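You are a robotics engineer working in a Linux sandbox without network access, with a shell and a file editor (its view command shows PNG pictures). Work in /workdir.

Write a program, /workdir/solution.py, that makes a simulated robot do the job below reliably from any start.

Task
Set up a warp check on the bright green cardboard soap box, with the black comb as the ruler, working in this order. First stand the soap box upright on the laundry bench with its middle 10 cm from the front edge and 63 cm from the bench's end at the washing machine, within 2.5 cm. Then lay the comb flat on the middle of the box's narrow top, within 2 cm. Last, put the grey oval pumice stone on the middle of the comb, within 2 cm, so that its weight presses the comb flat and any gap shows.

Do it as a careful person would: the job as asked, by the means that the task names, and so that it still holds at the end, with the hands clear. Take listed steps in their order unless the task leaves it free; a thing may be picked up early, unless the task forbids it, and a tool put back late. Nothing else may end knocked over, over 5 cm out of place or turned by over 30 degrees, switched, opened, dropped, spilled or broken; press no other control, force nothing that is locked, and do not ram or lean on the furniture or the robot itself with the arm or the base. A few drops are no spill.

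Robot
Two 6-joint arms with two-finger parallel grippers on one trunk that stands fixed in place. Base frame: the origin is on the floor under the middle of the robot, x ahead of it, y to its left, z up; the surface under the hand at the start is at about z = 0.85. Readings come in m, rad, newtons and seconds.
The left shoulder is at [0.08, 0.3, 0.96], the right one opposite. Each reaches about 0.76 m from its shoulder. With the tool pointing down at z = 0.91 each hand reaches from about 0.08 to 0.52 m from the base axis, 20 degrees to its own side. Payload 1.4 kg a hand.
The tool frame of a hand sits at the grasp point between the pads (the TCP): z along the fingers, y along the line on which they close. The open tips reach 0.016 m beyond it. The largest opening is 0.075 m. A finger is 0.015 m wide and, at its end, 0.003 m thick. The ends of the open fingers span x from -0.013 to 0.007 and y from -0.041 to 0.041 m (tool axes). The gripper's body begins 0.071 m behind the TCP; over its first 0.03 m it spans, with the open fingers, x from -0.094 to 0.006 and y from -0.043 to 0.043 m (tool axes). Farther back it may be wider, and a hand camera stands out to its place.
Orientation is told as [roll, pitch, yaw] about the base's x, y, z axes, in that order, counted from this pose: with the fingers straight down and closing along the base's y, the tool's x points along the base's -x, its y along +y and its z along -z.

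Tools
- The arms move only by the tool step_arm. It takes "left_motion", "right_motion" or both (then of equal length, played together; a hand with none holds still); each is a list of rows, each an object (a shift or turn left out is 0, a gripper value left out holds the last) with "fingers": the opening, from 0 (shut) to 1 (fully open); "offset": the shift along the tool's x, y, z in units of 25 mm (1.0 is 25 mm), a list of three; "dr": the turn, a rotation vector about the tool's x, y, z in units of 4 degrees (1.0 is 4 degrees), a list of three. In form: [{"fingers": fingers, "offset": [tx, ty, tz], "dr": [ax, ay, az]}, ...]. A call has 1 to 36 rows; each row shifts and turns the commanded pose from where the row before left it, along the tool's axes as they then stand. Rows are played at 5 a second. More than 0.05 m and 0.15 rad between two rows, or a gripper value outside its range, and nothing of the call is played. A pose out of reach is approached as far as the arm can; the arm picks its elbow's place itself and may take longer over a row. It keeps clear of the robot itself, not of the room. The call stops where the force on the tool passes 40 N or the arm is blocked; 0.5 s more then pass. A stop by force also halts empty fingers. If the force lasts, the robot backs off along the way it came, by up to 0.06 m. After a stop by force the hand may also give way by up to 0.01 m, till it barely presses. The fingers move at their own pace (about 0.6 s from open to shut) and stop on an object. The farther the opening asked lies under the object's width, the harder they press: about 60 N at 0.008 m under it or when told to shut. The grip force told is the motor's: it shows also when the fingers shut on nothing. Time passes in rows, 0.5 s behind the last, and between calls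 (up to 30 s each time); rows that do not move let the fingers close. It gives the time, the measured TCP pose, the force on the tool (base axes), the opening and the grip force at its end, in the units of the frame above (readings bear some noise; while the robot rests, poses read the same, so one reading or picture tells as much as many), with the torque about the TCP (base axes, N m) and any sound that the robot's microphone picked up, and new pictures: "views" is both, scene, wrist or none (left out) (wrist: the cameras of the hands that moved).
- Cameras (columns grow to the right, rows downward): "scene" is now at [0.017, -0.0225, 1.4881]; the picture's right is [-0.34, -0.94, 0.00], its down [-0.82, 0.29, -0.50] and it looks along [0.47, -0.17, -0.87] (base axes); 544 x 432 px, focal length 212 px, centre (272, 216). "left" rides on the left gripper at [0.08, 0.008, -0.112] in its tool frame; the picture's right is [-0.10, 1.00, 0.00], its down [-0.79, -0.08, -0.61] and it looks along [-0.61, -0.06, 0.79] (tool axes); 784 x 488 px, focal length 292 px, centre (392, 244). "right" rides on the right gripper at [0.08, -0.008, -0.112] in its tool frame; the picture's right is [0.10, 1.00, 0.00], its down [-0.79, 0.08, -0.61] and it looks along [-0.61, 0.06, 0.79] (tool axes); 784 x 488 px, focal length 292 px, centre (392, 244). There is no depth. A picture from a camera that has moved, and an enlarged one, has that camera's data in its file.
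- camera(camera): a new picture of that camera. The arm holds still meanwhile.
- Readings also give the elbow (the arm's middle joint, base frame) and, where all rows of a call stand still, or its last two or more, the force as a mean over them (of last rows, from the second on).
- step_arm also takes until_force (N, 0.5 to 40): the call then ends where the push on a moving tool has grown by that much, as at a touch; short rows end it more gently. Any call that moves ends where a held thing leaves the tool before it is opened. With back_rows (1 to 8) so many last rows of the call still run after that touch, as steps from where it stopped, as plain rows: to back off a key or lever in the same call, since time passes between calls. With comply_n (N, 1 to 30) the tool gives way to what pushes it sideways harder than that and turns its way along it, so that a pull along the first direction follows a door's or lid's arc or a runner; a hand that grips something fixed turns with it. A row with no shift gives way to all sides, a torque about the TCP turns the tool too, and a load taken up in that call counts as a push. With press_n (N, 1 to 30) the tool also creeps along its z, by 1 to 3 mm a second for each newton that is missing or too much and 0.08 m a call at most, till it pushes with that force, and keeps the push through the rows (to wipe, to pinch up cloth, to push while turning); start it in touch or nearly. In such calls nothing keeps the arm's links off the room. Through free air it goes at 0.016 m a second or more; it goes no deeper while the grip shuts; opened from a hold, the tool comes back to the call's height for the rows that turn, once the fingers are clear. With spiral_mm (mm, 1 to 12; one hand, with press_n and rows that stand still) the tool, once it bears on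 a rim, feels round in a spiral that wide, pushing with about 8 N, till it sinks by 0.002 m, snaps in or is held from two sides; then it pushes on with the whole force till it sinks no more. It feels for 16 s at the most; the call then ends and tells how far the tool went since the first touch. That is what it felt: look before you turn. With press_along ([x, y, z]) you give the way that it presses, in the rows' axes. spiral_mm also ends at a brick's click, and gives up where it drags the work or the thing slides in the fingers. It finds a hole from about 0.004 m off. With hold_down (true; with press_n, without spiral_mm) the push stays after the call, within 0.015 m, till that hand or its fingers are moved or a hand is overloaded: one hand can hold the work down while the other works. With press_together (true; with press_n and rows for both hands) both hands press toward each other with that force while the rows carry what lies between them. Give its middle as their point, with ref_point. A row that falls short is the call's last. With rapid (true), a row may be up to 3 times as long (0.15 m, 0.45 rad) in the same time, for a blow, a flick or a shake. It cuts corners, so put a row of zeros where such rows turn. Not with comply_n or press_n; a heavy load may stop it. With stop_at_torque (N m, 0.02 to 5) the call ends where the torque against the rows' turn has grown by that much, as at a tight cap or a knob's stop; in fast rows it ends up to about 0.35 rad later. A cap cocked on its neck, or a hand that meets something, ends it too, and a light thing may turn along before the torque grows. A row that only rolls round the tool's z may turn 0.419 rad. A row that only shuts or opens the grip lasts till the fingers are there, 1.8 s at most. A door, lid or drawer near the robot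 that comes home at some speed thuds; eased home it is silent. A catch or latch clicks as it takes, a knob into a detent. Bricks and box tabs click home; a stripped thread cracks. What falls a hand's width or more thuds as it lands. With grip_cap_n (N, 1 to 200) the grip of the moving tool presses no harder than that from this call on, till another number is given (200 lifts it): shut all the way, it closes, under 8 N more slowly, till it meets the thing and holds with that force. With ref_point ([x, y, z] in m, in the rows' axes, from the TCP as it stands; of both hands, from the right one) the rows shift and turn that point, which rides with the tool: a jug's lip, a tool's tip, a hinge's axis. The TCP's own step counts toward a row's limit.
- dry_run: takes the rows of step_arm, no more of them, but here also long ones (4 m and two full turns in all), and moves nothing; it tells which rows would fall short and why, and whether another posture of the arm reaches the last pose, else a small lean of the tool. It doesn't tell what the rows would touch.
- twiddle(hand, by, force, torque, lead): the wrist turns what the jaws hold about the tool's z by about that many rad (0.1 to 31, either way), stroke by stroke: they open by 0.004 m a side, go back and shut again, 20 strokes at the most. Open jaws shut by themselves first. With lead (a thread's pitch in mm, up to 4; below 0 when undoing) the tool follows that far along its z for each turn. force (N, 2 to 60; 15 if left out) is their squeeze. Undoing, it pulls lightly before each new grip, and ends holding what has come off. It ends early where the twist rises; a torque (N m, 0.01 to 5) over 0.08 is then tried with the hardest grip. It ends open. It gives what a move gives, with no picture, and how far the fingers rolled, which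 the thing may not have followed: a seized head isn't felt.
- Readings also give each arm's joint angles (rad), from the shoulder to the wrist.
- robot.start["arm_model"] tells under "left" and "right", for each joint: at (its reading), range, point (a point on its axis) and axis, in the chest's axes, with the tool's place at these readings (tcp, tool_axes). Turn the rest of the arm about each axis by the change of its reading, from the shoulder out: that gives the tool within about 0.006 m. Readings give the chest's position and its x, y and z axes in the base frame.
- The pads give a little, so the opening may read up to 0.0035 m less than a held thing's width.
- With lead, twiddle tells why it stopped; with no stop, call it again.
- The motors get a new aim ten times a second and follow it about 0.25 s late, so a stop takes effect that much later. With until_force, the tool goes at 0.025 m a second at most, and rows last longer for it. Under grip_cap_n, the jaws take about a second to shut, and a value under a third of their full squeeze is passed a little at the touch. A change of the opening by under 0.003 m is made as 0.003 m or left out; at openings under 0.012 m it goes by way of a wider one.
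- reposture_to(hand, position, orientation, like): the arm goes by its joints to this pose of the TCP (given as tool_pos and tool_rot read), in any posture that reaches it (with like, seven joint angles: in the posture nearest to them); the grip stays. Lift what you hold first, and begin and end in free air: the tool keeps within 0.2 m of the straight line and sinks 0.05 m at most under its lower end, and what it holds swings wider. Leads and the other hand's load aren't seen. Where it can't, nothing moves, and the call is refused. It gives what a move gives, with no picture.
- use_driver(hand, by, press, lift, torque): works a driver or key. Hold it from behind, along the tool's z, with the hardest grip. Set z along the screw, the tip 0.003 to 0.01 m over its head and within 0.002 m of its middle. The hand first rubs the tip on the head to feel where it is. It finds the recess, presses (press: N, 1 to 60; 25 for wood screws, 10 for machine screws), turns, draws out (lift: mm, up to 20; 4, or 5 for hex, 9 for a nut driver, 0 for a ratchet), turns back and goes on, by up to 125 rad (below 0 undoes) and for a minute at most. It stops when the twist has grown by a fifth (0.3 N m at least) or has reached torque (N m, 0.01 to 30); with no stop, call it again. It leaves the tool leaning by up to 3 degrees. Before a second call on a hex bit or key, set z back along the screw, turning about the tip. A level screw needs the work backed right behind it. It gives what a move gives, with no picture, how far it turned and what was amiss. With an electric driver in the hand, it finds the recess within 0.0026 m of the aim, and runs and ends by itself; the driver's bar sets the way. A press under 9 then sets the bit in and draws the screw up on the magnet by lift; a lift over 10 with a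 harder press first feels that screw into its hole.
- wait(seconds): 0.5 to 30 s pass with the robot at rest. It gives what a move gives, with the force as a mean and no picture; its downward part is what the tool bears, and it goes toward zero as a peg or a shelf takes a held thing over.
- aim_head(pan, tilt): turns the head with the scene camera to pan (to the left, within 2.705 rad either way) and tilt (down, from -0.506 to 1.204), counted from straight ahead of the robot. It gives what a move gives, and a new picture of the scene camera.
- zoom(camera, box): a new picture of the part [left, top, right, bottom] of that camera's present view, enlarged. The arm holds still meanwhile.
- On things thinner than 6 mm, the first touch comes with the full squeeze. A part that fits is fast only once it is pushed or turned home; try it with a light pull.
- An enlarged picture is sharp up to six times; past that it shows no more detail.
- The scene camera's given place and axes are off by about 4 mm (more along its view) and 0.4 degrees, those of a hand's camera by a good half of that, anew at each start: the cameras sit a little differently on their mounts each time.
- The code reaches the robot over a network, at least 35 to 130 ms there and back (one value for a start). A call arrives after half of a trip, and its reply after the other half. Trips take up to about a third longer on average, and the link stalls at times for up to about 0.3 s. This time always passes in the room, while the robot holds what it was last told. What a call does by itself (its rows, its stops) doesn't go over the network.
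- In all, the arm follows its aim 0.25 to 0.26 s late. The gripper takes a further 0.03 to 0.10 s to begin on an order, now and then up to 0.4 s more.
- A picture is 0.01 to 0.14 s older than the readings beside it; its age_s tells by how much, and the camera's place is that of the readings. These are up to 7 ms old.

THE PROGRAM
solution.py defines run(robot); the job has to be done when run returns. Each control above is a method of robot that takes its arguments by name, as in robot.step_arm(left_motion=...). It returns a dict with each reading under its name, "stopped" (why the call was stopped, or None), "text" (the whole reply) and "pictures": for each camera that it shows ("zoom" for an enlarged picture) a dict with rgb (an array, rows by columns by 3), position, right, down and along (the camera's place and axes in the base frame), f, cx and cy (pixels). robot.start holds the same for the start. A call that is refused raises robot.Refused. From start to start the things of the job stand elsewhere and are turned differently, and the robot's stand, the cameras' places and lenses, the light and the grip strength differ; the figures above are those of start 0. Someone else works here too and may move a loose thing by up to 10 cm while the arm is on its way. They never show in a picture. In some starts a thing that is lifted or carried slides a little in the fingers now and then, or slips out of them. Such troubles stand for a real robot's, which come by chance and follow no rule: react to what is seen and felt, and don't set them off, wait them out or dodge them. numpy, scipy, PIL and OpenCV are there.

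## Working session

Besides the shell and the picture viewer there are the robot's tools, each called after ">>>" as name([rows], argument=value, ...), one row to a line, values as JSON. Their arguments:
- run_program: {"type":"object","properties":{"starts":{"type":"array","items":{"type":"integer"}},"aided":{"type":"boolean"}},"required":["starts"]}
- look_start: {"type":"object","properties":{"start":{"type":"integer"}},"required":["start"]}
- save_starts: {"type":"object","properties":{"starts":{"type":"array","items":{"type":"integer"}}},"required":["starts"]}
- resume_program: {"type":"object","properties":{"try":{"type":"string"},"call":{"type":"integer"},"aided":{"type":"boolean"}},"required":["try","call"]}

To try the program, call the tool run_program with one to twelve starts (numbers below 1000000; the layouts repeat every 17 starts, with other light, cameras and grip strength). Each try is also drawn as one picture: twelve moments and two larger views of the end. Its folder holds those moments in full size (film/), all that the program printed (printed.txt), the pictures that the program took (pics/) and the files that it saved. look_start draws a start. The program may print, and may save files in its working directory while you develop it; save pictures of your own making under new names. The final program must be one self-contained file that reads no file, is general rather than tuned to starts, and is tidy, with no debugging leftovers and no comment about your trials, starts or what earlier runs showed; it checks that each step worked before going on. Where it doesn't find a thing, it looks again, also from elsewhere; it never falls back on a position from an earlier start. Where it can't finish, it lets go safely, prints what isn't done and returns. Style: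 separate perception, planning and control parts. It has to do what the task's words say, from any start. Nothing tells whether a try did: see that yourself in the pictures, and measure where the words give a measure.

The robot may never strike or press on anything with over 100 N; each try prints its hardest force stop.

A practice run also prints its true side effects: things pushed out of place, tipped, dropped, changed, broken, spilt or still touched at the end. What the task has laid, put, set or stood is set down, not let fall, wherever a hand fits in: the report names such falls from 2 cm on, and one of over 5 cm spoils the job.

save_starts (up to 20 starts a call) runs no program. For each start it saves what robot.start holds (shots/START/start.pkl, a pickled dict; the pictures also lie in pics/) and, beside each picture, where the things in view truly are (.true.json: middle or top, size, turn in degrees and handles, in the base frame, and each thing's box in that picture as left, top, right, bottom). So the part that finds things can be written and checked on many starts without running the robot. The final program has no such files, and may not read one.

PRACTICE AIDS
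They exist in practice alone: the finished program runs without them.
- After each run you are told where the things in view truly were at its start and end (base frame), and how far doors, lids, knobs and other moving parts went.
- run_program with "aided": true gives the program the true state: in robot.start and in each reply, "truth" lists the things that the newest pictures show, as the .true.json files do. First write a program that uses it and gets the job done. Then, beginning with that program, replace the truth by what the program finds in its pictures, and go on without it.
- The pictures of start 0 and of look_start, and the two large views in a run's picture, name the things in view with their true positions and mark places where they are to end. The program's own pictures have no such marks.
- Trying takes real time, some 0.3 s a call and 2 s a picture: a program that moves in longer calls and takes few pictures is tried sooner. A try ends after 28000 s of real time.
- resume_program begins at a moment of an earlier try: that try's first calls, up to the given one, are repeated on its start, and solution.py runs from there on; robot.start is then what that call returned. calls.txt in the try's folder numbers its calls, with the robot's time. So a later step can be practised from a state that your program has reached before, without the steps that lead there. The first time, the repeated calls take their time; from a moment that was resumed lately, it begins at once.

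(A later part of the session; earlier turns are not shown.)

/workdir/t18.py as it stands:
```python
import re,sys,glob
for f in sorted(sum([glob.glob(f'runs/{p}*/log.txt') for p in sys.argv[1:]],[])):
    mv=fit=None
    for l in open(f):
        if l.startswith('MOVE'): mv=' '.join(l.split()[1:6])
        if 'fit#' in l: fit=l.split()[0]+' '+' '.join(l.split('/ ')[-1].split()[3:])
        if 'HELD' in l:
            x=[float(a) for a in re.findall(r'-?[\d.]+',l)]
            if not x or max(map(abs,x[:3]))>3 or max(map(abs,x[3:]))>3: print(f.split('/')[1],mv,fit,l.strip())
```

>>> run_program(starts=[16,17,18,19,20,21,22,23,24,25,26,27])

```text
start 16: the program ran to its end; ended at 213 s after 106 calls; force stops 0; side effects: none; picture: runs/010_start16/film.png
truly, at the start (base frame, m): soap box middle [0.479, -0.036, 0.879], turned 0.0 degrees; laundry bench top [0.72, -0.005, 0.85], turned -90.0 degrees; comb middle [0.448, -0.34, 0.852], turned 0.0 degrees; pumice stone middle [0.577, 0.22, 0.864], turned 0.0 degrees; olive soap bar middle [0.67, -0.24, 0.865], turned -96.0 degrees; reading glasses middle [0.675, 0.37, 0.858], turned -86.0 degrees; bangle middle [0.68, 0.22, 0.854], turned -90.0 degrees; dosing cup middle [0.69, -0.36, 0.899], turned -90.0 degrees; finger ring middle [0.65, 0.14, 0.854], turned -90.0 degrees; cleaning cloth middle [0.487, -0.592, 0.851], its own corners [[0.371, -0.483, 0.851], [0.377, -0.701, 0.851], [0.597, -0.696, 0.851], [0.591, -0.478, 0.851]], 100% lying open; stain brush middle [0.665, -0.13, 0.867], turned -82.0 degrees; top peg drawer middle [0.571, 0.52, 0.656], slid to 0.0 (shut 0.0, open 0.43); rechargeable battery middle [0.675, 0.044, 0.857], turned -90.0 degrees; rechargeable battery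 middle [0.66, -0.036, 0.857], turned -90.0 degrees; capsule bowl middle [0.71, -0.52, 0.876], turned -90.0 degrees; top mending drawer middle [0.571, 0.04, 0.656], slid to 0.0 (shut 0.0, open 0.43)
truly, at the end (base frame, m): soap box middle [0.449, -0.147, 0.879], turned 0.0 degrees; laundry bench top [0.72, -0.005, 0.85], turned -90.0 degrees; comb middle [0.446, -0.147, 0.91], turned 0.0 degrees; pumice stone middle [0.448, -0.147, 0.926], turned -1.0 degrees; cleaning cloth middle [0.487, -0.592, 0.851], its own corners [[0.371, -0.483, 0.851], [0.377, -0.701, 0.851], [0.597, -0.696, 0.851], [0.591, -0.478, 0.851]], 100% lying open
truly, parts that move: top peg drawer slides from 0 (shut) to 430 (open) mm: 0 at the start, 0 to 0 on the way, 0 at the end; top mending drawer slides from 0 (shut) to 430 (open) mm: 0 at the start, 0 to 0 on the way, 0 at the end; ultrasonic start button slides from 0 (shut) to 3 (open) mm: -0 at the start, -0 to -0 on the way, -0 at the end; hand washer crank turns from 0 (shut) to 360 (open) degrees: 0 at the start, 0 to 0 on the way, 0 at the end; left charger spring contact slides from 0 (shut) to 4 (open) mm: -0 at the start, -0 to -0 on the way, -0 at the end; dosing scale tare button slides from 0 (shut) to 2 (open) mm: -0 at the start, -0 to -0 on the way, -0 at the end; left detergent cupboard door turns from 0 (shut) to 105 (open) degrees: 0 at the start, 0 to 0 on the way, 0 at the end; right arm of the reading glasses turns from 0 (shut) to 92 (open) degrees: -0 at the start, -0 to -0 on the way, -0 at the end
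The warp check is set up.

start 17: the program ran to its end; ended at 261 s after 116 calls; force stops 0; side effects: none; picture: runs/010_start17/film.png
truly, at the start (base frame, m): soap box middle [0.544, 0.018, 0.879], turned 0.0 degrees; laundry bench top [0.72, -0.005, 0.85], turned -90.0 degrees; comb middle [0.541, -0.223, 0.852], turned 0.0 degrees; pumice stone middle [0.428, 0.121, 0.864], turned 0.0 degrees; olive soap bar middle [0.67, -0.24, 0.865], turned -96.0 degrees; reading glasses middle [0.675, 0.37, 0.858], turned -86.0 degrees; bangle middle [0.68, 0.22, 0.854], turned -90.0 degrees; dosing cup middle [0.69, -0.36, 0.899], turned -90.0 degrees; finger ring middle [0.65, 0.14, 0.854], turned -90.0 degrees; cleaning cloth middle [0.487, -0.592, 0.851], its own corners [[0.371, -0.483, 0.851], [0.377, -0.701, 0.851], [0.597, -0.696, 0.851], [0.591, -0.478, 0.851]], 100% lying open; stain brush middle [0.665, -0.13, 0.867], turned -82.0 degrees; top peg drawer middle [0.571, 0.52, 0.656], slid to 0.0 (shut 0.0, open 0.43); rechargeable battery middle [0.66, -0.036, 0.857], turned -90.0 degrees; rechargeable battery middle [0.675, 0.044, 0.857], turned -90.0 degrees; capsule bowl middle [0.71, -0.52, 0.876], turned -90.0 degrees; top mending drawer middle [0.571, 0.04, 0.656], slid to 0.0 (shut 0.0, open 0.43)
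truly, at the end (base frame, m): soap box middle [0.448, -0.147, 0.879], turned 1.0 degrees; laundry bench top [0.72, -0.005, 0.85], turned -90.0 degrees; comb middle [0.445, -0.146, 0.91], turned 1.0 degrees; pumice stone middle [0.447, -0.147, 0.926], turned 1.0 degrees; cleaning cloth middle [0.487, -0.592, 0.851], its own corners [[0.371, -0.483, 0.851], [0.377, -0.701, 0.851], [0.597, -0.696, 0.851], [0.591, -0.478, 0.851]], 100% lying open
truly, parts that move: top peg drawer slides from 0 (shut) to 430 (open) mm: 0 at the start, 0 to 0 on the way, 0 at the end; top mending drawer slides from 0 (shut) to 430 (open) mm: 0 at the start, 0 to 0 on the way, 0 at the end; right arm of the reading glasses turns from 0 (shut) to 92 (open) degrees: -0 at the start, -0 to -0 on the way, -0 at the end; left arm of the reading glasses turns from 0 (shut) to 92 (open) degrees: -0 at the start, -0 to -0 on the way, -0 at the end; ultrasonic start button slides from 0 (shut) to 3 (open) mm: -0 at the start, -0 to -0 on the way, -0 at the end; hand washer crank turns from 0 (shut) to 360 (open) degrees: 0 at the start, 0 to 0 on the way, 0 at the end; right charger spring contact slides from 0 (shut) to 4 (open) mm: -0 at the start, -0 to -0 on the way, -0 at the end; dosing scale tare button slides from 0 (shut) to 2 (open) mm: -0 at the start, -0 to -0 on the way, -0 at the end
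The warp check is set up.

start 18: the program ran to its end; ended at 201 s after 107 calls; force stops 0; side effects: none; picture: runs/010_start18/film.png
truly, at the start (base frame, m): soap box middle [0.487, -0.072, 0.879], turned 0.0 degrees; laundry bench top [0.72, -0.055, 0.85], turned -90.0 degrees; comb middle [0.443, -0.388, 0.852], turned 0.0 degrees; pumice stone middle [0.542, 0.054, 0.864], turned 0.0 degrees; olive soap bar middle [0.67, -0.29, 0.865], turned -96.0 degrees; reading glasses middle [0.675, 0.32, 0.858], turned -86.0 degrees; right arm of the reading glasses middle [0.681, 0.321, 0.865], turned to -0.0 degrees (shut 0.0, open 92.0); left arm of the reading glasses middle [0.681, 0.32, 0.859], turned to -0.0 degrees (shut 0.0, open 92.0); stain brush middle [0.665, -0.18, 0.867], turned -82.0 degrees; bangle middle [0.68, 0.17, 0.854], turned -90.0 degrees; dosing cup middle [0.69, -0.41, 0.899], turned -90.0 degrees; finger ring middle [0.65, 0.09, 0.854], turned -90.0 degrees; top peg drawer middle [0.571, 0.47, 0.656], slid to 0.0 (shut 0.0, open 0.43); rechargeable battery middle [0.66, -0.086, 0.857], turned -90.0 degrees; cleaning cloth middle [0.487, -0.642, 0.851], its own corners [[0.371, -0.533, 0.851], [0.377, -0.751, 0.851], [0.597, -0.746, 0.851], [0.591, -0.528, 0.851]], 100% lying open; ultrasonic start button middle [0.786, 0.286, 0.883], slid to -0.0 (shut 0.0, open 0.003)
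truly, at the end (base frame, m): soap box middle [0.448, -0.196, 0.879], turned 0.0 degrees; laundry bench top [0.72, -0.055, 0.85], turned -90.0 degrees; comb middle [0.446, -0.196, 0.91], turned 0.0 degrees; pumice stone middle [0.449, -0.197, 0.926], turned -1.0 degrees; cleaning cloth middle [0.487, -0.642, 0.851], its own corners [[0.371, -0.533, 0.851], [0.377, -0.751, 0.851], [0.597, -0.746, 0.851], [0.591, -0.528, 0.851]], 100% lying open
truly, parts that move: right arm of the reading glasses turns from 0 (shut) to 92 (open) degrees: -0 at the start, -0 to -0 on the way, -0 at the end; left arm of the reading glasses turns from 0 (shut) to 92 (open) degrees: -0 at the start, -0 to -0 on the way, -0 at the end; top peg drawer slides from 0 (shut) to 430 (open) mm: 0 at the start, 0 to 0 on the way, 0 at the end; ultrasonic start button slides from 0 (shut) to 3 (open) mm: -0 at the start, -0 to -0 on the way, -0 at the end; hand washer crank turns from 0 (shut) to 360 (open) degrees: 0 at the start, 0 to 0 on the way, 0 at the end; top mending drawer slides from 0 (shut) to 430 (open) mm: 0 at the start, 0 to 0 on the way, 0 at the end; left charger spring contact slides from 0 (shut) to 4 (open) mm: -0 at the start, -0 to -0 on the way, -0 at the end; dosing scale tare button slides from 0 (shut) to 2 (open) mm: -0 at the start, -0 to -0 on the way, -0 at the end
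The warp check is set up.

start 19: the program ran to its end; ended at 219 s after 114 calls; force stops 0; side effects: none; picture: runs/010_start19/film.png
truly, at the start (base frame, m): soap box middle [0.489, -0.04, 0.879], turned 0.0 degrees; laundry bench top [0.67, -0.005, 0.85], turned -90.0 degrees; comb middle [0.457, -0.327, 0.852], turned 0.0 degrees; pumice stone middle [0.409, 0.253, 0.864], turned 0.0 degrees; olive soap bar middle [0.62, -0.24, 0.865], turned -96.0 degrees; dosing cup middle [0.64, -0.36, 0.899], turned -90.0 degrees; stain brush middle [0.615, -0.13, 0.867], turned -82.0 degrees; cleaning cloth middle [0.437, -0.592, 0.851], its own corners [[0.321, -0.483, 0.851], [0.327, -0.701, 0.851], [0.547, -0.696, 0.851], [0.541, -0.478, 0.851]], 100% lying open; reading glasses middle [0.625, 0.37, 0.858], turned -86.0 degrees; bangle middle [0.63, 0.22, 0.854], turned -90.0 degrees; finger ring middle [0.6, 0.14, 0.854], turned -90.0 degrees; capsule bowl middle [0.66, -0.52, 0.876], turned -90.0 degrees; rechargeable battery middle [0.61, -0.036, 0.857], turned -90.0 degrees; top peg drawer middle [0.521, 0.52, 0.656], slid to 0.0 (shut 0.0, open 0.43); top mending drawer middle [0.521, 0.04, 0.656], slid to 0.0 (shut 0.0, open 0.43); rechargeable battery middle [0.625, 0.044, 0.857], turned -90.0 degrees
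truly, at the end (base frame, m): soap box middle [0.399, -0.147, 0.879], turned 0.0 degrees; laundry bench top [0.67, -0.005, 0.85], turned -90.0 degrees; comb middle [0.397, -0.147, 0.91], turned 0.0 degrees; pumice stone middle [0.399, -0.147, 0.926], turned 2.0 degrees; cleaning cloth middle [0.437, -0.592, 0.851], its own corners [[0.321, -0.483, 0.851], [0.327, -0.701, 0.851], [0.547, -0.696, 0.851], [0.541, -0.478, 0.851]], 100% lying open
truly, parts that move: top peg drawer slides from 0 (shut) to 430 (open) mm: 0 at the start, 0 to 0 on the way, 0 at the end; top mending drawer slides from 0 (shut) to 430 (open) mm: 0 at the start, 0 to 0 on the way, 0 at the end; dosing scale tare button slides from 0 (shut) to 2 (open) mm: -0 at the start, -0 to -0 on the way, -0 at the end; hand washer crank turns from 0 (shut) to 360 (open) degrees: 0 at the start, 0 to 0 on the way, 0 at the end; right charger spring contact slides from 0 (shut) to 4 (open) mm: -0 at the start, -0 to -0 on the way, -0 at the end; left charger spring contact slides from 0 (shut) to 4 (open) mm: -0 at the start, -0 to -0 on the way, -0 at the end; right arm of the reading glasses turns from 0 (shut) to 92 (open) degrees: -0 at the start, -0 to -0 on the way, -0 at the end; left arm of the reading glasses turns from 0 (shut) to 92 (open) degrees: -0 at the start, -0 to -0 on the way, -0 at the end
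Looking again: the soap box is no longer where it was.
The warp check is set up.

start 20: the program ran to its end; ended at 202 s after 105 calls; force stops 0; side effects: none; picture: runs/010_start20/film.png
truly, at the start (base frame, m): soap box middle [0.506, -0.042, 0.879], turned 0.0 degrees; laundry bench top [0.72, -0.005, 0.85], turned -90.0 degrees; comb middle [0.498, -0.31, 0.852], turned 0.0 degrees; pumice stone middle [0.485, 0.277, 0.864], turned 0.0 degrees; olive soap bar middle [0.67, -0.24, 0.865], turned -96.0 degrees; reading glasses middle [0.675, 0.37, 0.858], turned -86.0 degrees; bangle middle [0.68, 0.22, 0.854], turned -90.0 degrees; finger ring middle [0.65, 0.14, 0.854], turned -90.0 degrees; dosing cup middle [0.69, -0.36, 0.899], turned -90.0 degrees; cleaning cloth middle [0.487, -0.592, 0.851], its own corners [[0.371, -0.483, 0.851], [0.377, -0.701, 0.851], [0.597, -0.696, 0.851], [0.591, -0.478, 0.851]], 100% lying open; stain brush middle [0.665, -0.13, 0.867], turned -82.0 degrees; top peg drawer middle [0.571, 0.52, 0.656], slid to 0.0 (shut 0.0, open 0.43); rechargeable battery middle [0.66, -0.036, 0.857], turned -90.0 degrees; rechargeable battery middle [0.675, 0.044, 0.857], turned -90.0 degrees; capsule bowl middle [0.71, -0.52, 0.876], turned -90.0 degrees; top mending drawer middle [0.571, 0.04, 0.656], slid to 0.0 (shut 0.0, open 0.43)
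truly, at the end (base frame, m): soap box middle [0.448, -0.148, 0.879], turned 0.0 degrees; laundry bench top [0.72, -0.005, 0.85], turned -90.0 degrees; comb middle [0.446, -0.147, 0.91], turned -1.0 degrees; pumice stone middle [0.449, -0.15, 0.926], turned -1.0 degrees; cleaning cloth middle [0.487, -0.592, 0.851], its own corners [[0.371, -0.483, 0.851], [0.377, -0.701, 0.851], [0.597, -0.696, 0.851], [0.591, -0.478, 0.851]], 100% lying open
truly, parts that move: top peg drawer slides from 0 (shut) to 430 (open) mm: 0 at the start, 0 to 0 on the way, 0 at the end; top mending drawer slides from 0 (shut) to 430 (open) mm: 0 at the start, 0 to 0 on the way, 0 at the end; right arm of the reading glasses turns from 0 (shut) to 92 (open) degrees: -0 at the start, -0 to -0 on the way, -0 at the end; left arm of the reading glasses turns from 0 (shut) to 92 (open) degrees: -0 at the start, -0 to -0 on the way, -0 at the end; ultrasonic start button slides from 0 (shut) to 3 (open) mm: -0 at the start, -0 to -0 on the way, -0 at the end; hand washer crank turns from 0 (shut) to 360 (open) degrees: 0 at the start, 0 to 0 on the way, 0 at the end; right charger spring contact slides from 0 (shut) to 4 (open) mm: -0 at the start, -0 to -0 on the way, -0 at the end; dosing scale tare button slides from 0 (shut) to 2 (open) mm: -0 at the start, -0 to -0 on the way, -0 at the end
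The warp check is set up.

start 21: the program ran to its end; ended at 198 s after 106 calls; force stops 0; side effects: none; picture: runs/010_start21/film.png
truly, at the start (base frame, m): soap box middle [0.546, -0.056, 0.879], turned 0.0 degrees; laundry bench top [0.72, -0.055, 0.85], turned -90.0 degrees; comb middle [0.423, -0.402, 0.852], turned 0.0 degrees; pumice stone middle [0.512, 0.207, 0.864], turned 0.0 degrees; olive soap bar middle [0.67, -0.29, 0.865], turned -96.0 degrees; reading glasses middle [0.675, 0.32, 0.858], turned -86.0 degrees; stain brush middle [0.665, -0.18, 0.867], turned -82.0 degrees; dosing cup middle [0.69, -0.41, 0.899], turned -90.0 degrees; bangle middle [0.68, 0.17, 0.854], turned -90.0 degrees; finger ring middle [0.65, 0.09, 0.854], turned -90.0 degrees; top peg drawer middle [0.571, 0.47, 0.656], slid to 0.0 (shut 0.0, open 0.43); rechargeable battery middle [0.66, -0.086, 0.857], turned -90.0 degrees; cleaning cloth middle [0.487, -0.642, 0.851], its own corners [[0.371, -0.533, 0.851], [0.377, -0.751, 0.851], [0.597, -0.746, 0.851], [0.591, -0.528, 0.851]], 100% lying open; hand washer crank middle [0.685, 0.55, 0.967], turned to 0.0 degrees (shut 0.0, open 360.0); rechargeable battery middle [0.675, -0.006, 0.857], turned -90.0 degrees; top mending drawer middle [0.571, -0.01, 0.656], slid to 0.0 (shut 0.0, open 0.43)
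truly, at the end (base frame, m): soap box middle [0.449, -0.197, 0.879], turned 0.0 degrees; laundry bench top [0.72, -0.055, 0.85], turned -90.0 degrees; comb middle [0.446, -0.197, 0.91], turned 0.0 degrees; pumice stone middle [0.448, -0.197, 0.926], turned -1.0 degrees; cleaning cloth middle [0.487, -0.642, 0.851], its own corners [[0.371, -0.533, 0.851], [0.377, -0.751, 0.851], [0.597, -0.746, 0.851], [0.591, -0.528, 0.851]], 100% lying open
truly, parts that move: top peg drawer slides from 0 (shut) to 430 (open) mm: 0 at the start, 0 to 0 on the way, 0 at the end; hand washer crank turns from 0 (shut) to 360 (open) degrees: 0 at the start, 0 to 0 on the way, 0 at the end; top mending drawer slides from 0 (shut) to 430 (open) mm: 0 at the start, 0 to 0 on the way, 0 at the end; right arm of the reading glasses turns from 0 (shut) to 92 (open) degrees: -0 at the start, -0 to -0 on the way, -0 at the end; left arm of the reading glasses turns from 0 (shut) to 92 (open) degrees: -0 at the start, -0 to -0 on the way, -0 at the end; ultrasonic start button slides from 0 (shut) to 3 (open) mm: -0 at the start, -0 to -0 on the way, -0 at the end; left charger spring contact slides from 0 (shut) to 4 (open) mm: -0 at the start, -0 to -0 on the way, -0 at the end; right charger spring contact slides from 0 (shut) to 4 (open) mm: -0 at the start, -0 to -0 on the way, -0 at the end
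Looking again: the left arm stopped: stopped in row 12 (left hand): the held thing left the tool; the commanded pose is now the measured one.
The warp check is set up.

start 22: the program ran to its end; ended at 211 s after 114 calls; force stops 0; side effects: none; picture: runs/010_start22/film.png
truly, at the start (base frame, m): soap box middle [0.473, -0.012, 0.879], turned 0.0 degrees; laundry bench top [0.72, -0.005, 0.85], turned -90.0 degrees; comb middle [0.534, -0.27, 0.852], turned 0.0 degrees; pumice stone middle [0.552, 0.14, 0.864], turned 0.0 degrees; olive soap bar middle [0.67, -0.24, 0.865], turned -96.0 degrees; reading glasses middle [0.675, 0.37, 0.858], turned -86.0 degrees; bangle middle [0.68, 0.22, 0.854], turned -90.0 degrees; dosing cup middle [0.69, -0.36, 0.899], turned -90.0 degrees; finger ring middle [0.65, 0.14, 0.854], turned -90.0 degrees; cleaning cloth middle [0.487, -0.592, 0.851], its own corners [[0.371, -0.483, 0.851], [0.377, -0.701, 0.851], [0.597, -0.696, 0.851], [0.591, -0.478, 0.851]], 100% lying open; stain brush middle [0.665, -0.13, 0.867], turned -82.0 degrees; top peg drawer middle [0.571, 0.52, 0.656], slid to 0.0 (shut 0.0, open 0.43); rechargeable battery middle [0.66, -0.036, 0.857], turned -90.0 degrees; rechargeable battery middle [0.675, 0.044, 0.857], turned -90.0 degrees; capsule bowl middle [0.71, -0.52, 0.876], turned -90.0 degrees; top mending drawer middle [0.571, 0.04, 0.656], slid to 0.0 (shut 0.0, open 0.43)
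truly, at the end (base frame, m): soap box middle [0.446, -0.147, 0.879], turned 0.0 degrees; laundry bench top [0.72, -0.005, 0.85], turned -90.0 degrees; comb middle [0.445, -0.146, 0.91], turned 0.0 degrees; pumice stone middle [0.447, -0.147, 0.926], turned 0.0 degrees; cleaning cloth middle [0.487, -0.592, 0.851], its own corners [[0.371, -0.483, 0.851], [0.377, -0.701, 0.851], [0.597, -0.696, 0.851], [0.591, -0.478, 0.851]], 100% lying open
truly, parts that move: top peg drawer slides from 0 (shut) to 430 (open) mm: 0 at the start, 0 to 0 on the way, 0 at the end; top mending drawer slides from 0 (shut) to 430 (open) mm: 0 at the start, 0 to 0 on the way, 0 at the end; ultrasonic start button slides from 0 (shut) to 3 (open) mm: -0 at the start, -0 to -0 on the way, -0 at the end; hand washer crank turns from 0 (shut) to 360 (open) degrees: 0 at the start, 0 to 0 on the way, 0 at the end; left charger spring contact slides from 0 (shut) to 4 (open) mm: -0 at the start, -0 to -0 on the way, -0 at the end; right arm of the reading glasses turns from 0 (shut) to 92 (open) degrees: -0 at the start, -0 to -0 on the way, -0 at the end; dosing scale tare button slides from 0 (shut) to 2 (open) mm: -0 at the start, -0 to -0 on the way, -0 at the end; right charger spring contact slides from 0 (shut) to 4 (open) mm: -0 at the start, -0 to -0 on the way, -0 at the end
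Looking again: the comb is no longer where it was.
The warp check is set up.

start 23: the program ran to its end; ended at 217 s after 113 calls; force stops 0; side effects: none; picture: runs/010_start23/film.png
truly, at the start (base frame, m): soap box middle [0.507, -0.049, 0.879], turned 0.0 degrees; laundry bench top [0.72, -0.005, 0.85], turned -90.0 degrees; comb middle [0.5, -0.407, 0.852], turned 0.0 degrees; pumice stone middle [0.42, 0.214, 0.864], turned 0.0 degrees; olive soap bar middle [0.67, -0.24, 0.865], turned -96.0 degrees; reading glasses middle [0.675, 0.37, 0.858], turned -86.0 degrees; bangle middle [0.68, 0.22, 0.854], turned -90.0 degrees; dosing cup middle [0.69, -0.36, 0.899], turned -90.0 degrees; finger ring middle [0.65, 0.14, 0.854], turned -90.0 degrees; cleaning cloth middle [0.487, -0.592, 0.851], its own corners [[0.371, -0.483, 0.851], [0.377, -0.701, 0.851], [0.597, -0.696, 0.851], [0.591, -0.478, 0.851]], 100% lying open; stain brush middle [0.665, -0.13, 0.867], turned -82.0 degrees; top peg drawer middle [0.571, 0.52, 0.656], slid to 0.0 (shut 0.0, open 0.43); rechargeable battery middle [0.66, -0.036, 0.857], turned -90.0 degrees; rechargeable battery middle [0.675, 0.044, 0.857], turned -90.0 degrees; capsule bowl middle [0.71, -0.52, 0.876], turned -90.0 degrees; top mending drawer middle [0.571, 0.04, 0.656], slid to 0.0 (shut 0.0, open 0.43)
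truly, at the end (base frame, m): soap box middle [0.448, -0.146, 0.879], turned 1.0 degrees; laundry bench top [0.72, -0.005, 0.85], turned -90.0 degrees; comb middle [0.446, -0.145, 0.91], turned 0.0 degrees; pumice stone middle [0.45, -0.148, 0.926], turned 1.0 degrees; cleaning cloth middle [0.487, -0.592, 0.851], its own corners [[0.371, -0.483, 0.851], [0.377, -0.701, 0.851], [0.597, -0.696, 0.851], [0.591, -0.478, 0.851]], 100% lying open
truly, parts that move: top peg drawer slides from 0 (shut) to 430 (open) mm: 0 at the start, 0 to 0 on the way, 0 at the end; top mending drawer slides from 0 (shut) to 430 (open) mm: 0 at the start, 0 to 0 on the way, 0 at the end; ultrasonic start button slides from 0 (shut) to 3 (open) mm: -0 at the start, -0 to -0 on the way, -0 at the end; hand washer crank turns from 0 (shut) to 360 (open) degrees: 0 at the start, 0 to 0 on the way, 0 at the end; right charger spring contact slides from 0 (shut) to 4 (open) mm: -0 at the start, -0 to -0 on the way, -0 at the end; left charger spring contact slides from 0 (shut) to 4 (open) mm: -0 at the start, -0 to -0 on the way, -0 at the end; dosing scale tare button slides from 0 (shut) to 2 (open) mm: -0 at the start, -0 to -0 on the way, -0 at the end; left detergent cupboard door turns from 0 (shut) to 105 (open) degrees: 0 at the start, 0 to 0 on the way, 0 at the end
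Looking again: the soap box is no longer where it was.
The warp check is set up.

start 24: the program ran to its end; ended at 319 s after 156 calls; force stops 0; side effects: none; picture: runs/010_start24/film.png
truly, at the start (base frame, m): soap box middle [0.407, 0.035, 0.879], turned 0.0 degrees; laundry bench top [0.67, 0.045, 0.85], turned -90.0 degrees; comb middle [0.467, -0.254, 0.852], turned 0.0 degrees; pumice stone middle [0.498, 0.352, 0.864], turned 0.0 degrees; finger ring middle [0.6, 0.19, 0.854], turned -90.0 degrees; bangle middle [0.63, 0.27, 0.854], turned -90.0 degrees; dosing cup middle [0.64, -0.31, 0.899], turned -90.0 degrees; cleaning cloth middle [0.437, -0.542, 0.851], its own corners [[0.321, -0.433, 0.851], [0.327, -0.651, 0.851], [0.547, -0.646, 0.851], [0.541, -0.428, 0.851]], 100% lying open; olive soap bar middle [0.62, -0.19, 0.865], turned -96.0 degrees; rechargeable battery middle [0.625, 0.094, 0.857], turned -90.0 degrees; stain brush middle [0.615, -0.08, 0.867], turned -82.0 degrees; capsule bowl middle [0.66, -0.47, 0.876], turned -90.0 degrees; top mending drawer middle [0.521, 0.09, 0.656], slid to 0.0 (shut 0.0, open 0.43); rechargeable battery middle [0.61, 0.014, 0.857], turned -90.0 degrees; top peg drawer middle [0.521, 0.57, 0.656], slid to 0.0 (shut 0.0, open 0.43); ultrasonic bath middle [0.81, 0.32, 0.916], turned -90.0 degrees
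truly, at the end (base frame, m): soap box middle [0.397, -0.097, 0.879], turned 0.0 degrees; laundry bench top [0.67, 0.045, 0.85], turned -90.0 degrees; comb middle [0.395, -0.096, 0.91], turned 0.0 degrees; pumice stone middle [0.398, -0.097, 0.926], turned -1.0 degrees; cleaning cloth middle [0.437, -0.542, 0.851], its own corners [[0.321, -0.433, 0.851], [0.327, -0.651, 0.851], [0.547, -0.646, 0.851], [0.541, -0.428, 0.851]], 100% lying open
truly, parts that move: top mending drawer slides from 0 (shut) to 430 (open) mm: 0 at the start, 0 to 0 on the way, 0 at the end; top peg drawer slides from 0 (shut) to 430 (open) mm: 0 at the start, 0 to 0 on the way, 0 at the end; ultrasonic start button slides from 0 (shut) to 3 (open) mm: -0 at the start, -0 to -0 on the way, -0 at the end; left arm of the reading glasses turns from 0 (shut) to 92 (open) degrees: -0 at the start, -0 to -0 on the way, -0 at the end; ultrasonic bath lid turns from 0 (shut) to 105 (open) degrees: -0 at the start, -0 to -0 on the way, -0 at the end; hand washer crank turns from 0 (shut) to 360 (open) degrees: 0 at the start, 0 to 0 on the way, 0 at the end; left charger spring contact slides from 0 (shut) to 4 (open) mm: -0 at the start, -0 to -0 on the way, -0 at the end; right charger spring contact slides from 0 (shut) to 4 (open) mm: -0 at the start, -0 to -0 on the way, -0 at the end
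Looking again: the comb is no longer where it was.
Looking again: the comb has moved.
Looking again: the comb has moved.
The warp check is set up.

start 25: the program ran to its end; ended at 220 s after 118 calls; force stops 0; side effects: none; picture: runs/010_start25/film.png
truly, at the start (base frame, m): soap box middle [0.523, 0.015, 0.879], turned 0.0 degrees; laundry bench top [0.77, -0.005, 0.85], turned -90.0 degrees; comb middle [0.546, -0.374, 0.852], turned 0.0 degrees; pumice stone middle [0.503, 0.215, 0.864], turned 0.0 degrees; cleaning cloth middle [0.537, -0.592, 0.851], its own corners [[0.421, -0.483, 0.851], [0.427, -0.701, 0.851], [0.647, -0.696, 0.851], [0.641, -0.478, 0.851]], 100% lying open; olive soap bar middle [0.72, -0.24, 0.865], turned -96.0 degrees; reading glasses middle [0.725, 0.37, 0.858], turned -86.0 degrees; right arm of the reading glasses middle [0.731, 0.371, 0.865], turned to -0.0 degrees (shut 0.0, open 92.0); finger ring middle [0.7, 0.14, 0.854], turned -90.0 degrees; bangle middle [0.73, 0.22, 0.854], turned -90.0 degrees; dosing cup middle [0.74, -0.36, 0.899], turned -90.0 degrees; stain brush middle [0.715, -0.13, 0.867], turned -82.0 degrees; top peg drawer middle [0.621, 0.52, 0.656], slid to 0.0 (shut 0.0, open 0.43); top mending drawer middle [0.621, 0.04, 0.656], slid to 0.0 (shut 0.0, open 0.43); rechargeable battery middle [0.71, -0.036, 0.857], turned -90.0 degrees; rechargeable battery middle [0.725, 0.044, 0.857], turned -90.0 degrees
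truly, at the end (base frame, m): soap box middle [0.498, -0.149, 0.879], turned 0.0 degrees; laundry bench top [0.77, -0.005, 0.85], turned -90.0 degrees; comb middle [0.496, -0.149, 0.91], turned 0.0 degrees; pumice stone middle [0.499, -0.151, 0.926], turned 0.0 degrees
truly, parts that move: right arm of the reading glasses turns from 0 (shut) to 92 (open) degrees: -0 at the start, -0 to -0 on the way, -0 at the end; top peg drawer slides from 0 (shut) to 430 (open) mm: 0 at the start, 0 to 0 on the way, 0 at the end; top mending drawer slides from 0 (shut) to 430 (open) mm: 0 at the start, 0 to 0 on the way, 0 at the end; left arm of the reading glasses turns from 0 (shut) to 92 (open) degrees: -0 at the start, -0 to -0 on the way, -0 at the end; ultrasonic start button slides from 0 (shut) to 3 (open) mm: -0 at the start, -0 to -0 on the way, -0 at the end; dosing scale tare button slides from 0 (shut) to 2 (open) mm: -0 at the start, -0 to -0 on the way, -0 at the end; left detergent cupboard door turns from 0 (shut) to 105 (open) degrees: 0 at the start, 0 to 0 on the way, 0 at the end; right charger spring contact slides from 0 (shut) to 4 (open) mm: -0 at the start, -0 to -0 on the way, -0 at the end
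Looking again: the pumice stone is no longer where it was.
The warp check is set up.

start 26: the program ran to its end; ended at 213 s after 113 calls; force stops 0; side effects: none; picture: runs/010_start26/film.png
truly, at the start (base frame, m): soap box middle [0.467, 0.015, 0.879], turned 0.0 degrees; laundry bench top [0.72, -0.005, 0.85], turned -90.0 degrees; comb middle [0.433, -0.222, 0.852], turned 0.0 degrees; pumice stone middle [0.569, 0.173, 0.864], turned 0.0 degrees; olive soap bar middle [0.67, -0.24, 0.865], turned -96.0 degrees; reading glasses middle [0.675, 0.37, 0.858], turned -86.0 degrees; bangle middle [0.68, 0.22, 0.854], turned -90.0 degrees; dosing cup middle [0.69, -0.36, 0.899], turned -90.0 degrees; finger ring middle [0.65, 0.14, 0.854], turned -90.0 degrees; cleaning cloth middle [0.487, -0.592, 0.851], its own corners [[0.371, -0.483, 0.851], [0.377, -0.701, 0.851], [0.597, -0.696, 0.851], [0.591, -0.478, 0.851]], 100% lying open; stain brush middle [0.665, -0.13, 0.867], turned -82.0 degrees; top peg drawer middle [0.571, 0.52, 0.656], slid to 0.0 (shut 0.0, open 0.43); rechargeable battery middle [0.66, -0.036, 0.857], turned -90.0 degrees; rechargeable battery middle [0.675, 0.044, 0.857], turned -90.0 degrees; capsule bowl middle [0.71, -0.52, 0.876], turned -90.0 degrees; top mending drawer middle [0.571, 0.04, 0.656], slid to 0.0 (shut 0.0, open 0.43)
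truly, at the end (base frame, m): soap box middle [0.448, -0.147, 0.879], turned 0.0 degrees; laundry bench top [0.72, -0.005, 0.85], turned -90.0 degrees; comb middle [0.445, -0.147, 0.91], turned -1.0 degrees; pumice stone middle [0.447, -0.147, 0.926], turned -1.0 degrees; cleaning cloth middle [0.487, -0.592, 0.851], its own corners [[0.371, -0.483, 0.851], [0.377, -0.701, 0.851], [0.597, -0.696, 0.851], [0.591, -0.478, 0.851]], 100% lying open
truly, parts that move: top peg drawer slides from 0 (shut) to 430 (open) mm: 0 at the start, 0 to 0 on the way, 0 at the end; top mending drawer slides from 0 (shut) to 430 (open) mm: 0 at the start, 0 to 0 on the way, 0 at the end; right arm of the reading glasses turns from 0 (shut) to 92 (open) degrees: -0 at the start, -0 to -0 on the way, -0 at the end; left arm of the reading glasses turns from 0 (shut) to 92 (open) degrees: -0 at the start, -0 to -0 on the way, -0 at the end; ultrasonic start button slides from 0 (shut) to 3 (open) mm: -0 at the start, -0 to -0 on the way, -0 at the end; hand washer crank turns from 0 (shut) to 360 (open) degrees: 0 at the start, 0 to 0 on the way, 0 at the end; dosing scale tare button slides from 0 (shut) to 2 (open) mm: -0 at the start, -0 to -0 on the way, -0 at the end; left detergent cupboard door turns from 0 (shut) to 105 (open) degrees: 0 at the start, 0 to 0 on the way, 0 at the end
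Looking again: the soap box is no longer where it was.
The warp check is set up.

start 27: the program ran to its end; ended at 166 s after 85 calls; force stops 0; side effects: none; picture: runs/010_start27/film.png
truly, at the start (base frame, m): soap box middle [0.456, 0.04, 0.879], turned 0.0 degrees; laundry bench top [0.67, 0.045, 0.85], turned -90.0 degrees; comb middle [0.391, -0.288, 0.852], turned 0.0 degrees; pumice stone middle [0.38, 0.131, 0.864], turned 0.0 degrees; bangle middle [0.63, 0.27, 0.854], turned -90.0 degrees; dosing cup middle [0.64, -0.31, 0.899], turned -90.0 degrees; cleaning cloth middle [0.437, -0.542, 0.851], its own corners [[0.321, -0.433, 0.851], [0.327, -0.651, 0.851], [0.547, -0.646, 0.851], [0.541, -0.428, 0.851]], 100% lying open; olive soap bar middle [0.62, -0.19, 0.865], turned -96.0 degrees; rechargeable battery middle [0.625, 0.094, 0.857], turned -90.0 degrees; stain brush middle [0.615, -0.08, 0.867], turned -82.0 degrees; capsule bowl middle [0.66, -0.47, 0.876], turned -90.0 degrees; detergent capsule middle [0.686, -0.455, 0.864], turned -50.0 degrees; top mending drawer middle [0.521, 0.09, 0.656], slid to 0.0 (shut 0.0, open 0.43); rechargeable battery middle [0.61, 0.014, 0.857], turned -90.0 degrees; top peg drawer middle [0.521, 0.57, 0.656], slid to 0.0 (shut 0.0, open 0.43); dosing scale tare button middle [0.794, -0.285, 0.869], slid to -0.0 (shut 0.0, open 0.002)
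truly, at the end (base frame, m): soap box middle [0.399, -0.098, 0.879], turned 0.0 degrees; laundry bench top [0.67, 0.045, 0.85], turned -90.0 degrees; comb middle [0.398, -0.098, 0.91], turned -1.0 degrees; pumice stone middle [0.399, -0.099, 0.926], turned 0.0 degrees; cleaning cloth middle [0.437, -0.542, 0.851], its own corners [[0.321, -0.433, 0.851], [0.327, -0.651, 0.851], [0.547, -0.646, 0.851], [0.541, -0.428, 0.851]], 100% lying open
truly, parts that move: top mending drawer slides from 0 (shut) to 430 (open) mm: 0 at the start, 0 to 0 on the way, 0 at the end; top peg drawer slides from 0 (shut) to 430 (open) mm: 0 at the start, 0 to 0 on the way, 0 at the end; dosing scale tare button slides from 0 (shut) to 2 (open) mm: -0 at the start, -0 to -0 on the way, -0 at the end; ultrasonic bath lid turns from 0 (shut) to 105 (open) degrees: -0 at the start, -0 to -0 on the way, -0 at the end; hand washer crank turns from 0 (shut) to 360 (open) degrees: 0 at the start, 0 to 0 on the way, 0 at the end; left charger spring contact slides from 0 (shut) to 4 (open) mm: -0 at the start, -0 to -0 on the way, -0 at the end; right charger spring contact slides from 0 (shut) to 4 (open) mm: -0 at the start, -0 to -0 on the way, -0 at the end; right arm of the reading glasses turns from 0 (shut) to 92 (open) degrees: -0 at the start, -0 to -0 on the way, -0 at the end
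The warp check is set up.
```

```bash
cd /workdir && ls && wc -l src/*.py && cat chk.sh
```

```text
build.py
chk.sh
dbgdraw.py
dbgtail.py
ed.py
fv.py
lg.sh
lib.py
mont.py
pics
probe2.py
reg1.py
runs
shots
sol_keep.py
solution.py
src
src_v1
src_v2
start0
t1.py
t10.py
t11.py
t12.py
t13.py
t14.py
t15.py
t16.py
t17.py
t18.py
t19.py
t2.py
t20.py
t21.py
t22.py
t23.py
t24.py
t3.py
t4.py
t5.py
t6.py
t7.py
t8.py
t9.py
tab.py
v
  146 src/a_head.py
  249 src/b_views.py
  397 src/c_things.py
  346 src/d_plan.py
  192 src/e_control.py
  303 src/f_job.py
 1633 total
#!/bin/bash
# per run: setbacks, failed locates, bad hand fits, big in-hand changes
for d in runs/$1*; do echo "$(basename $d) moves $(grep -c ^MOVE $d/log.txt) locfail $(grep -c FAILED $d/log.txt) heldNone $(grep -c 'HELD None' $d/log.txt) handsearch $(grep -A1 '^search' $d/log.txt | grep -c f292) sup $(grep SUPPORT $d/log.txt | awk '{print $NF}' | tr '\n' ' ') rel $(grep RELEASE $d/log.txt | awk '{print $5}' | tr '\n' ' ')"; done; python3 t18.py $1
```

```bash
cd /workdir && ./chk.sh 010 2>&1 | cut -c1-220 | head -120
```

```text
010_start16 moves 4 locfail 0 heldNone 0 handsearch 1 sup 0.91 0.91  rel 3.8 0.4 0.8 1.8 
010_start17 moves 4 locfail 0 heldNone 0 handsearch 6 sup 0.94 0.9  rel 0.8 1.5 0.5 0.7 
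010_start18 moves 4 locfail 0 heldNone 0 handsearch 0 sup 0.9 0.91  rel -0.1 1.1 -0.4 1.1 
010_start19 moves 5 locfail 0 heldNone 0 handsearch 0 sup 0.94 0.92  rel 1.9 0.1 0.5 0.6 
010_start20 moves 4 locfail 0 heldNone 0 handsearch 0 sup 0.94 0.93  rel 0.8 1.1 0.2 1.8 
010_start21 moves 4 locfail 0 heldNone 0 handsearch 0 sup 0.9 0.93  rel 0.1 0.9 1.5 
010_start22 moves 5 locfail 0 heldNone 0 handsearch 0 sup 0.95 0.92  rel 0.3 2.2 1.8 0.9 
010_start23 moves 5 locfail 0 heldNone 0 handsearch 0 sup 0.93 0.93  rel 0.8 0.2 0.6 2.8 
010_start24 moves 7 locfail 0 heldNone 0 handsearch 0 sup 0.95 0.59 0.59 0.91  rel 0.2 1.7 -1.0 0.8 0.2 3.1 
010_start25 moves 5 locfail 0 heldNone 0 handsearch 0 sup 0.94 0.93  rel 0.1 0.7 0.1 1.1 
010_start26 moves 5 locfail 0 heldNone 0 handsearch 0 sup 0.92 0.92  rel -0.5 0.7 0.4 1.2 
010_start27 moves 3 locfail 0 heldNone 0 handsearch 0 sup 0.91 0.93  rel -0.5 0.6 0.1 
010_start19 right soap box tilt 22 fit#16 71/71 0.98 L1.00 HELD 1.9 -0.0 4.4 / 0.0 -0.3 -0.0
010_start19 right soap box tilt 22 fit#18 80/80 0.98 L1.00 HELD -0.1 -0.1 23.1 / -0.0 0.1 0.0
010_start19 left pumice stone tilt 22 fit#45 87/90 0.83 L0.93 HELD 2.6 0.0 5.0 / -0.0 0.2 0.0
```

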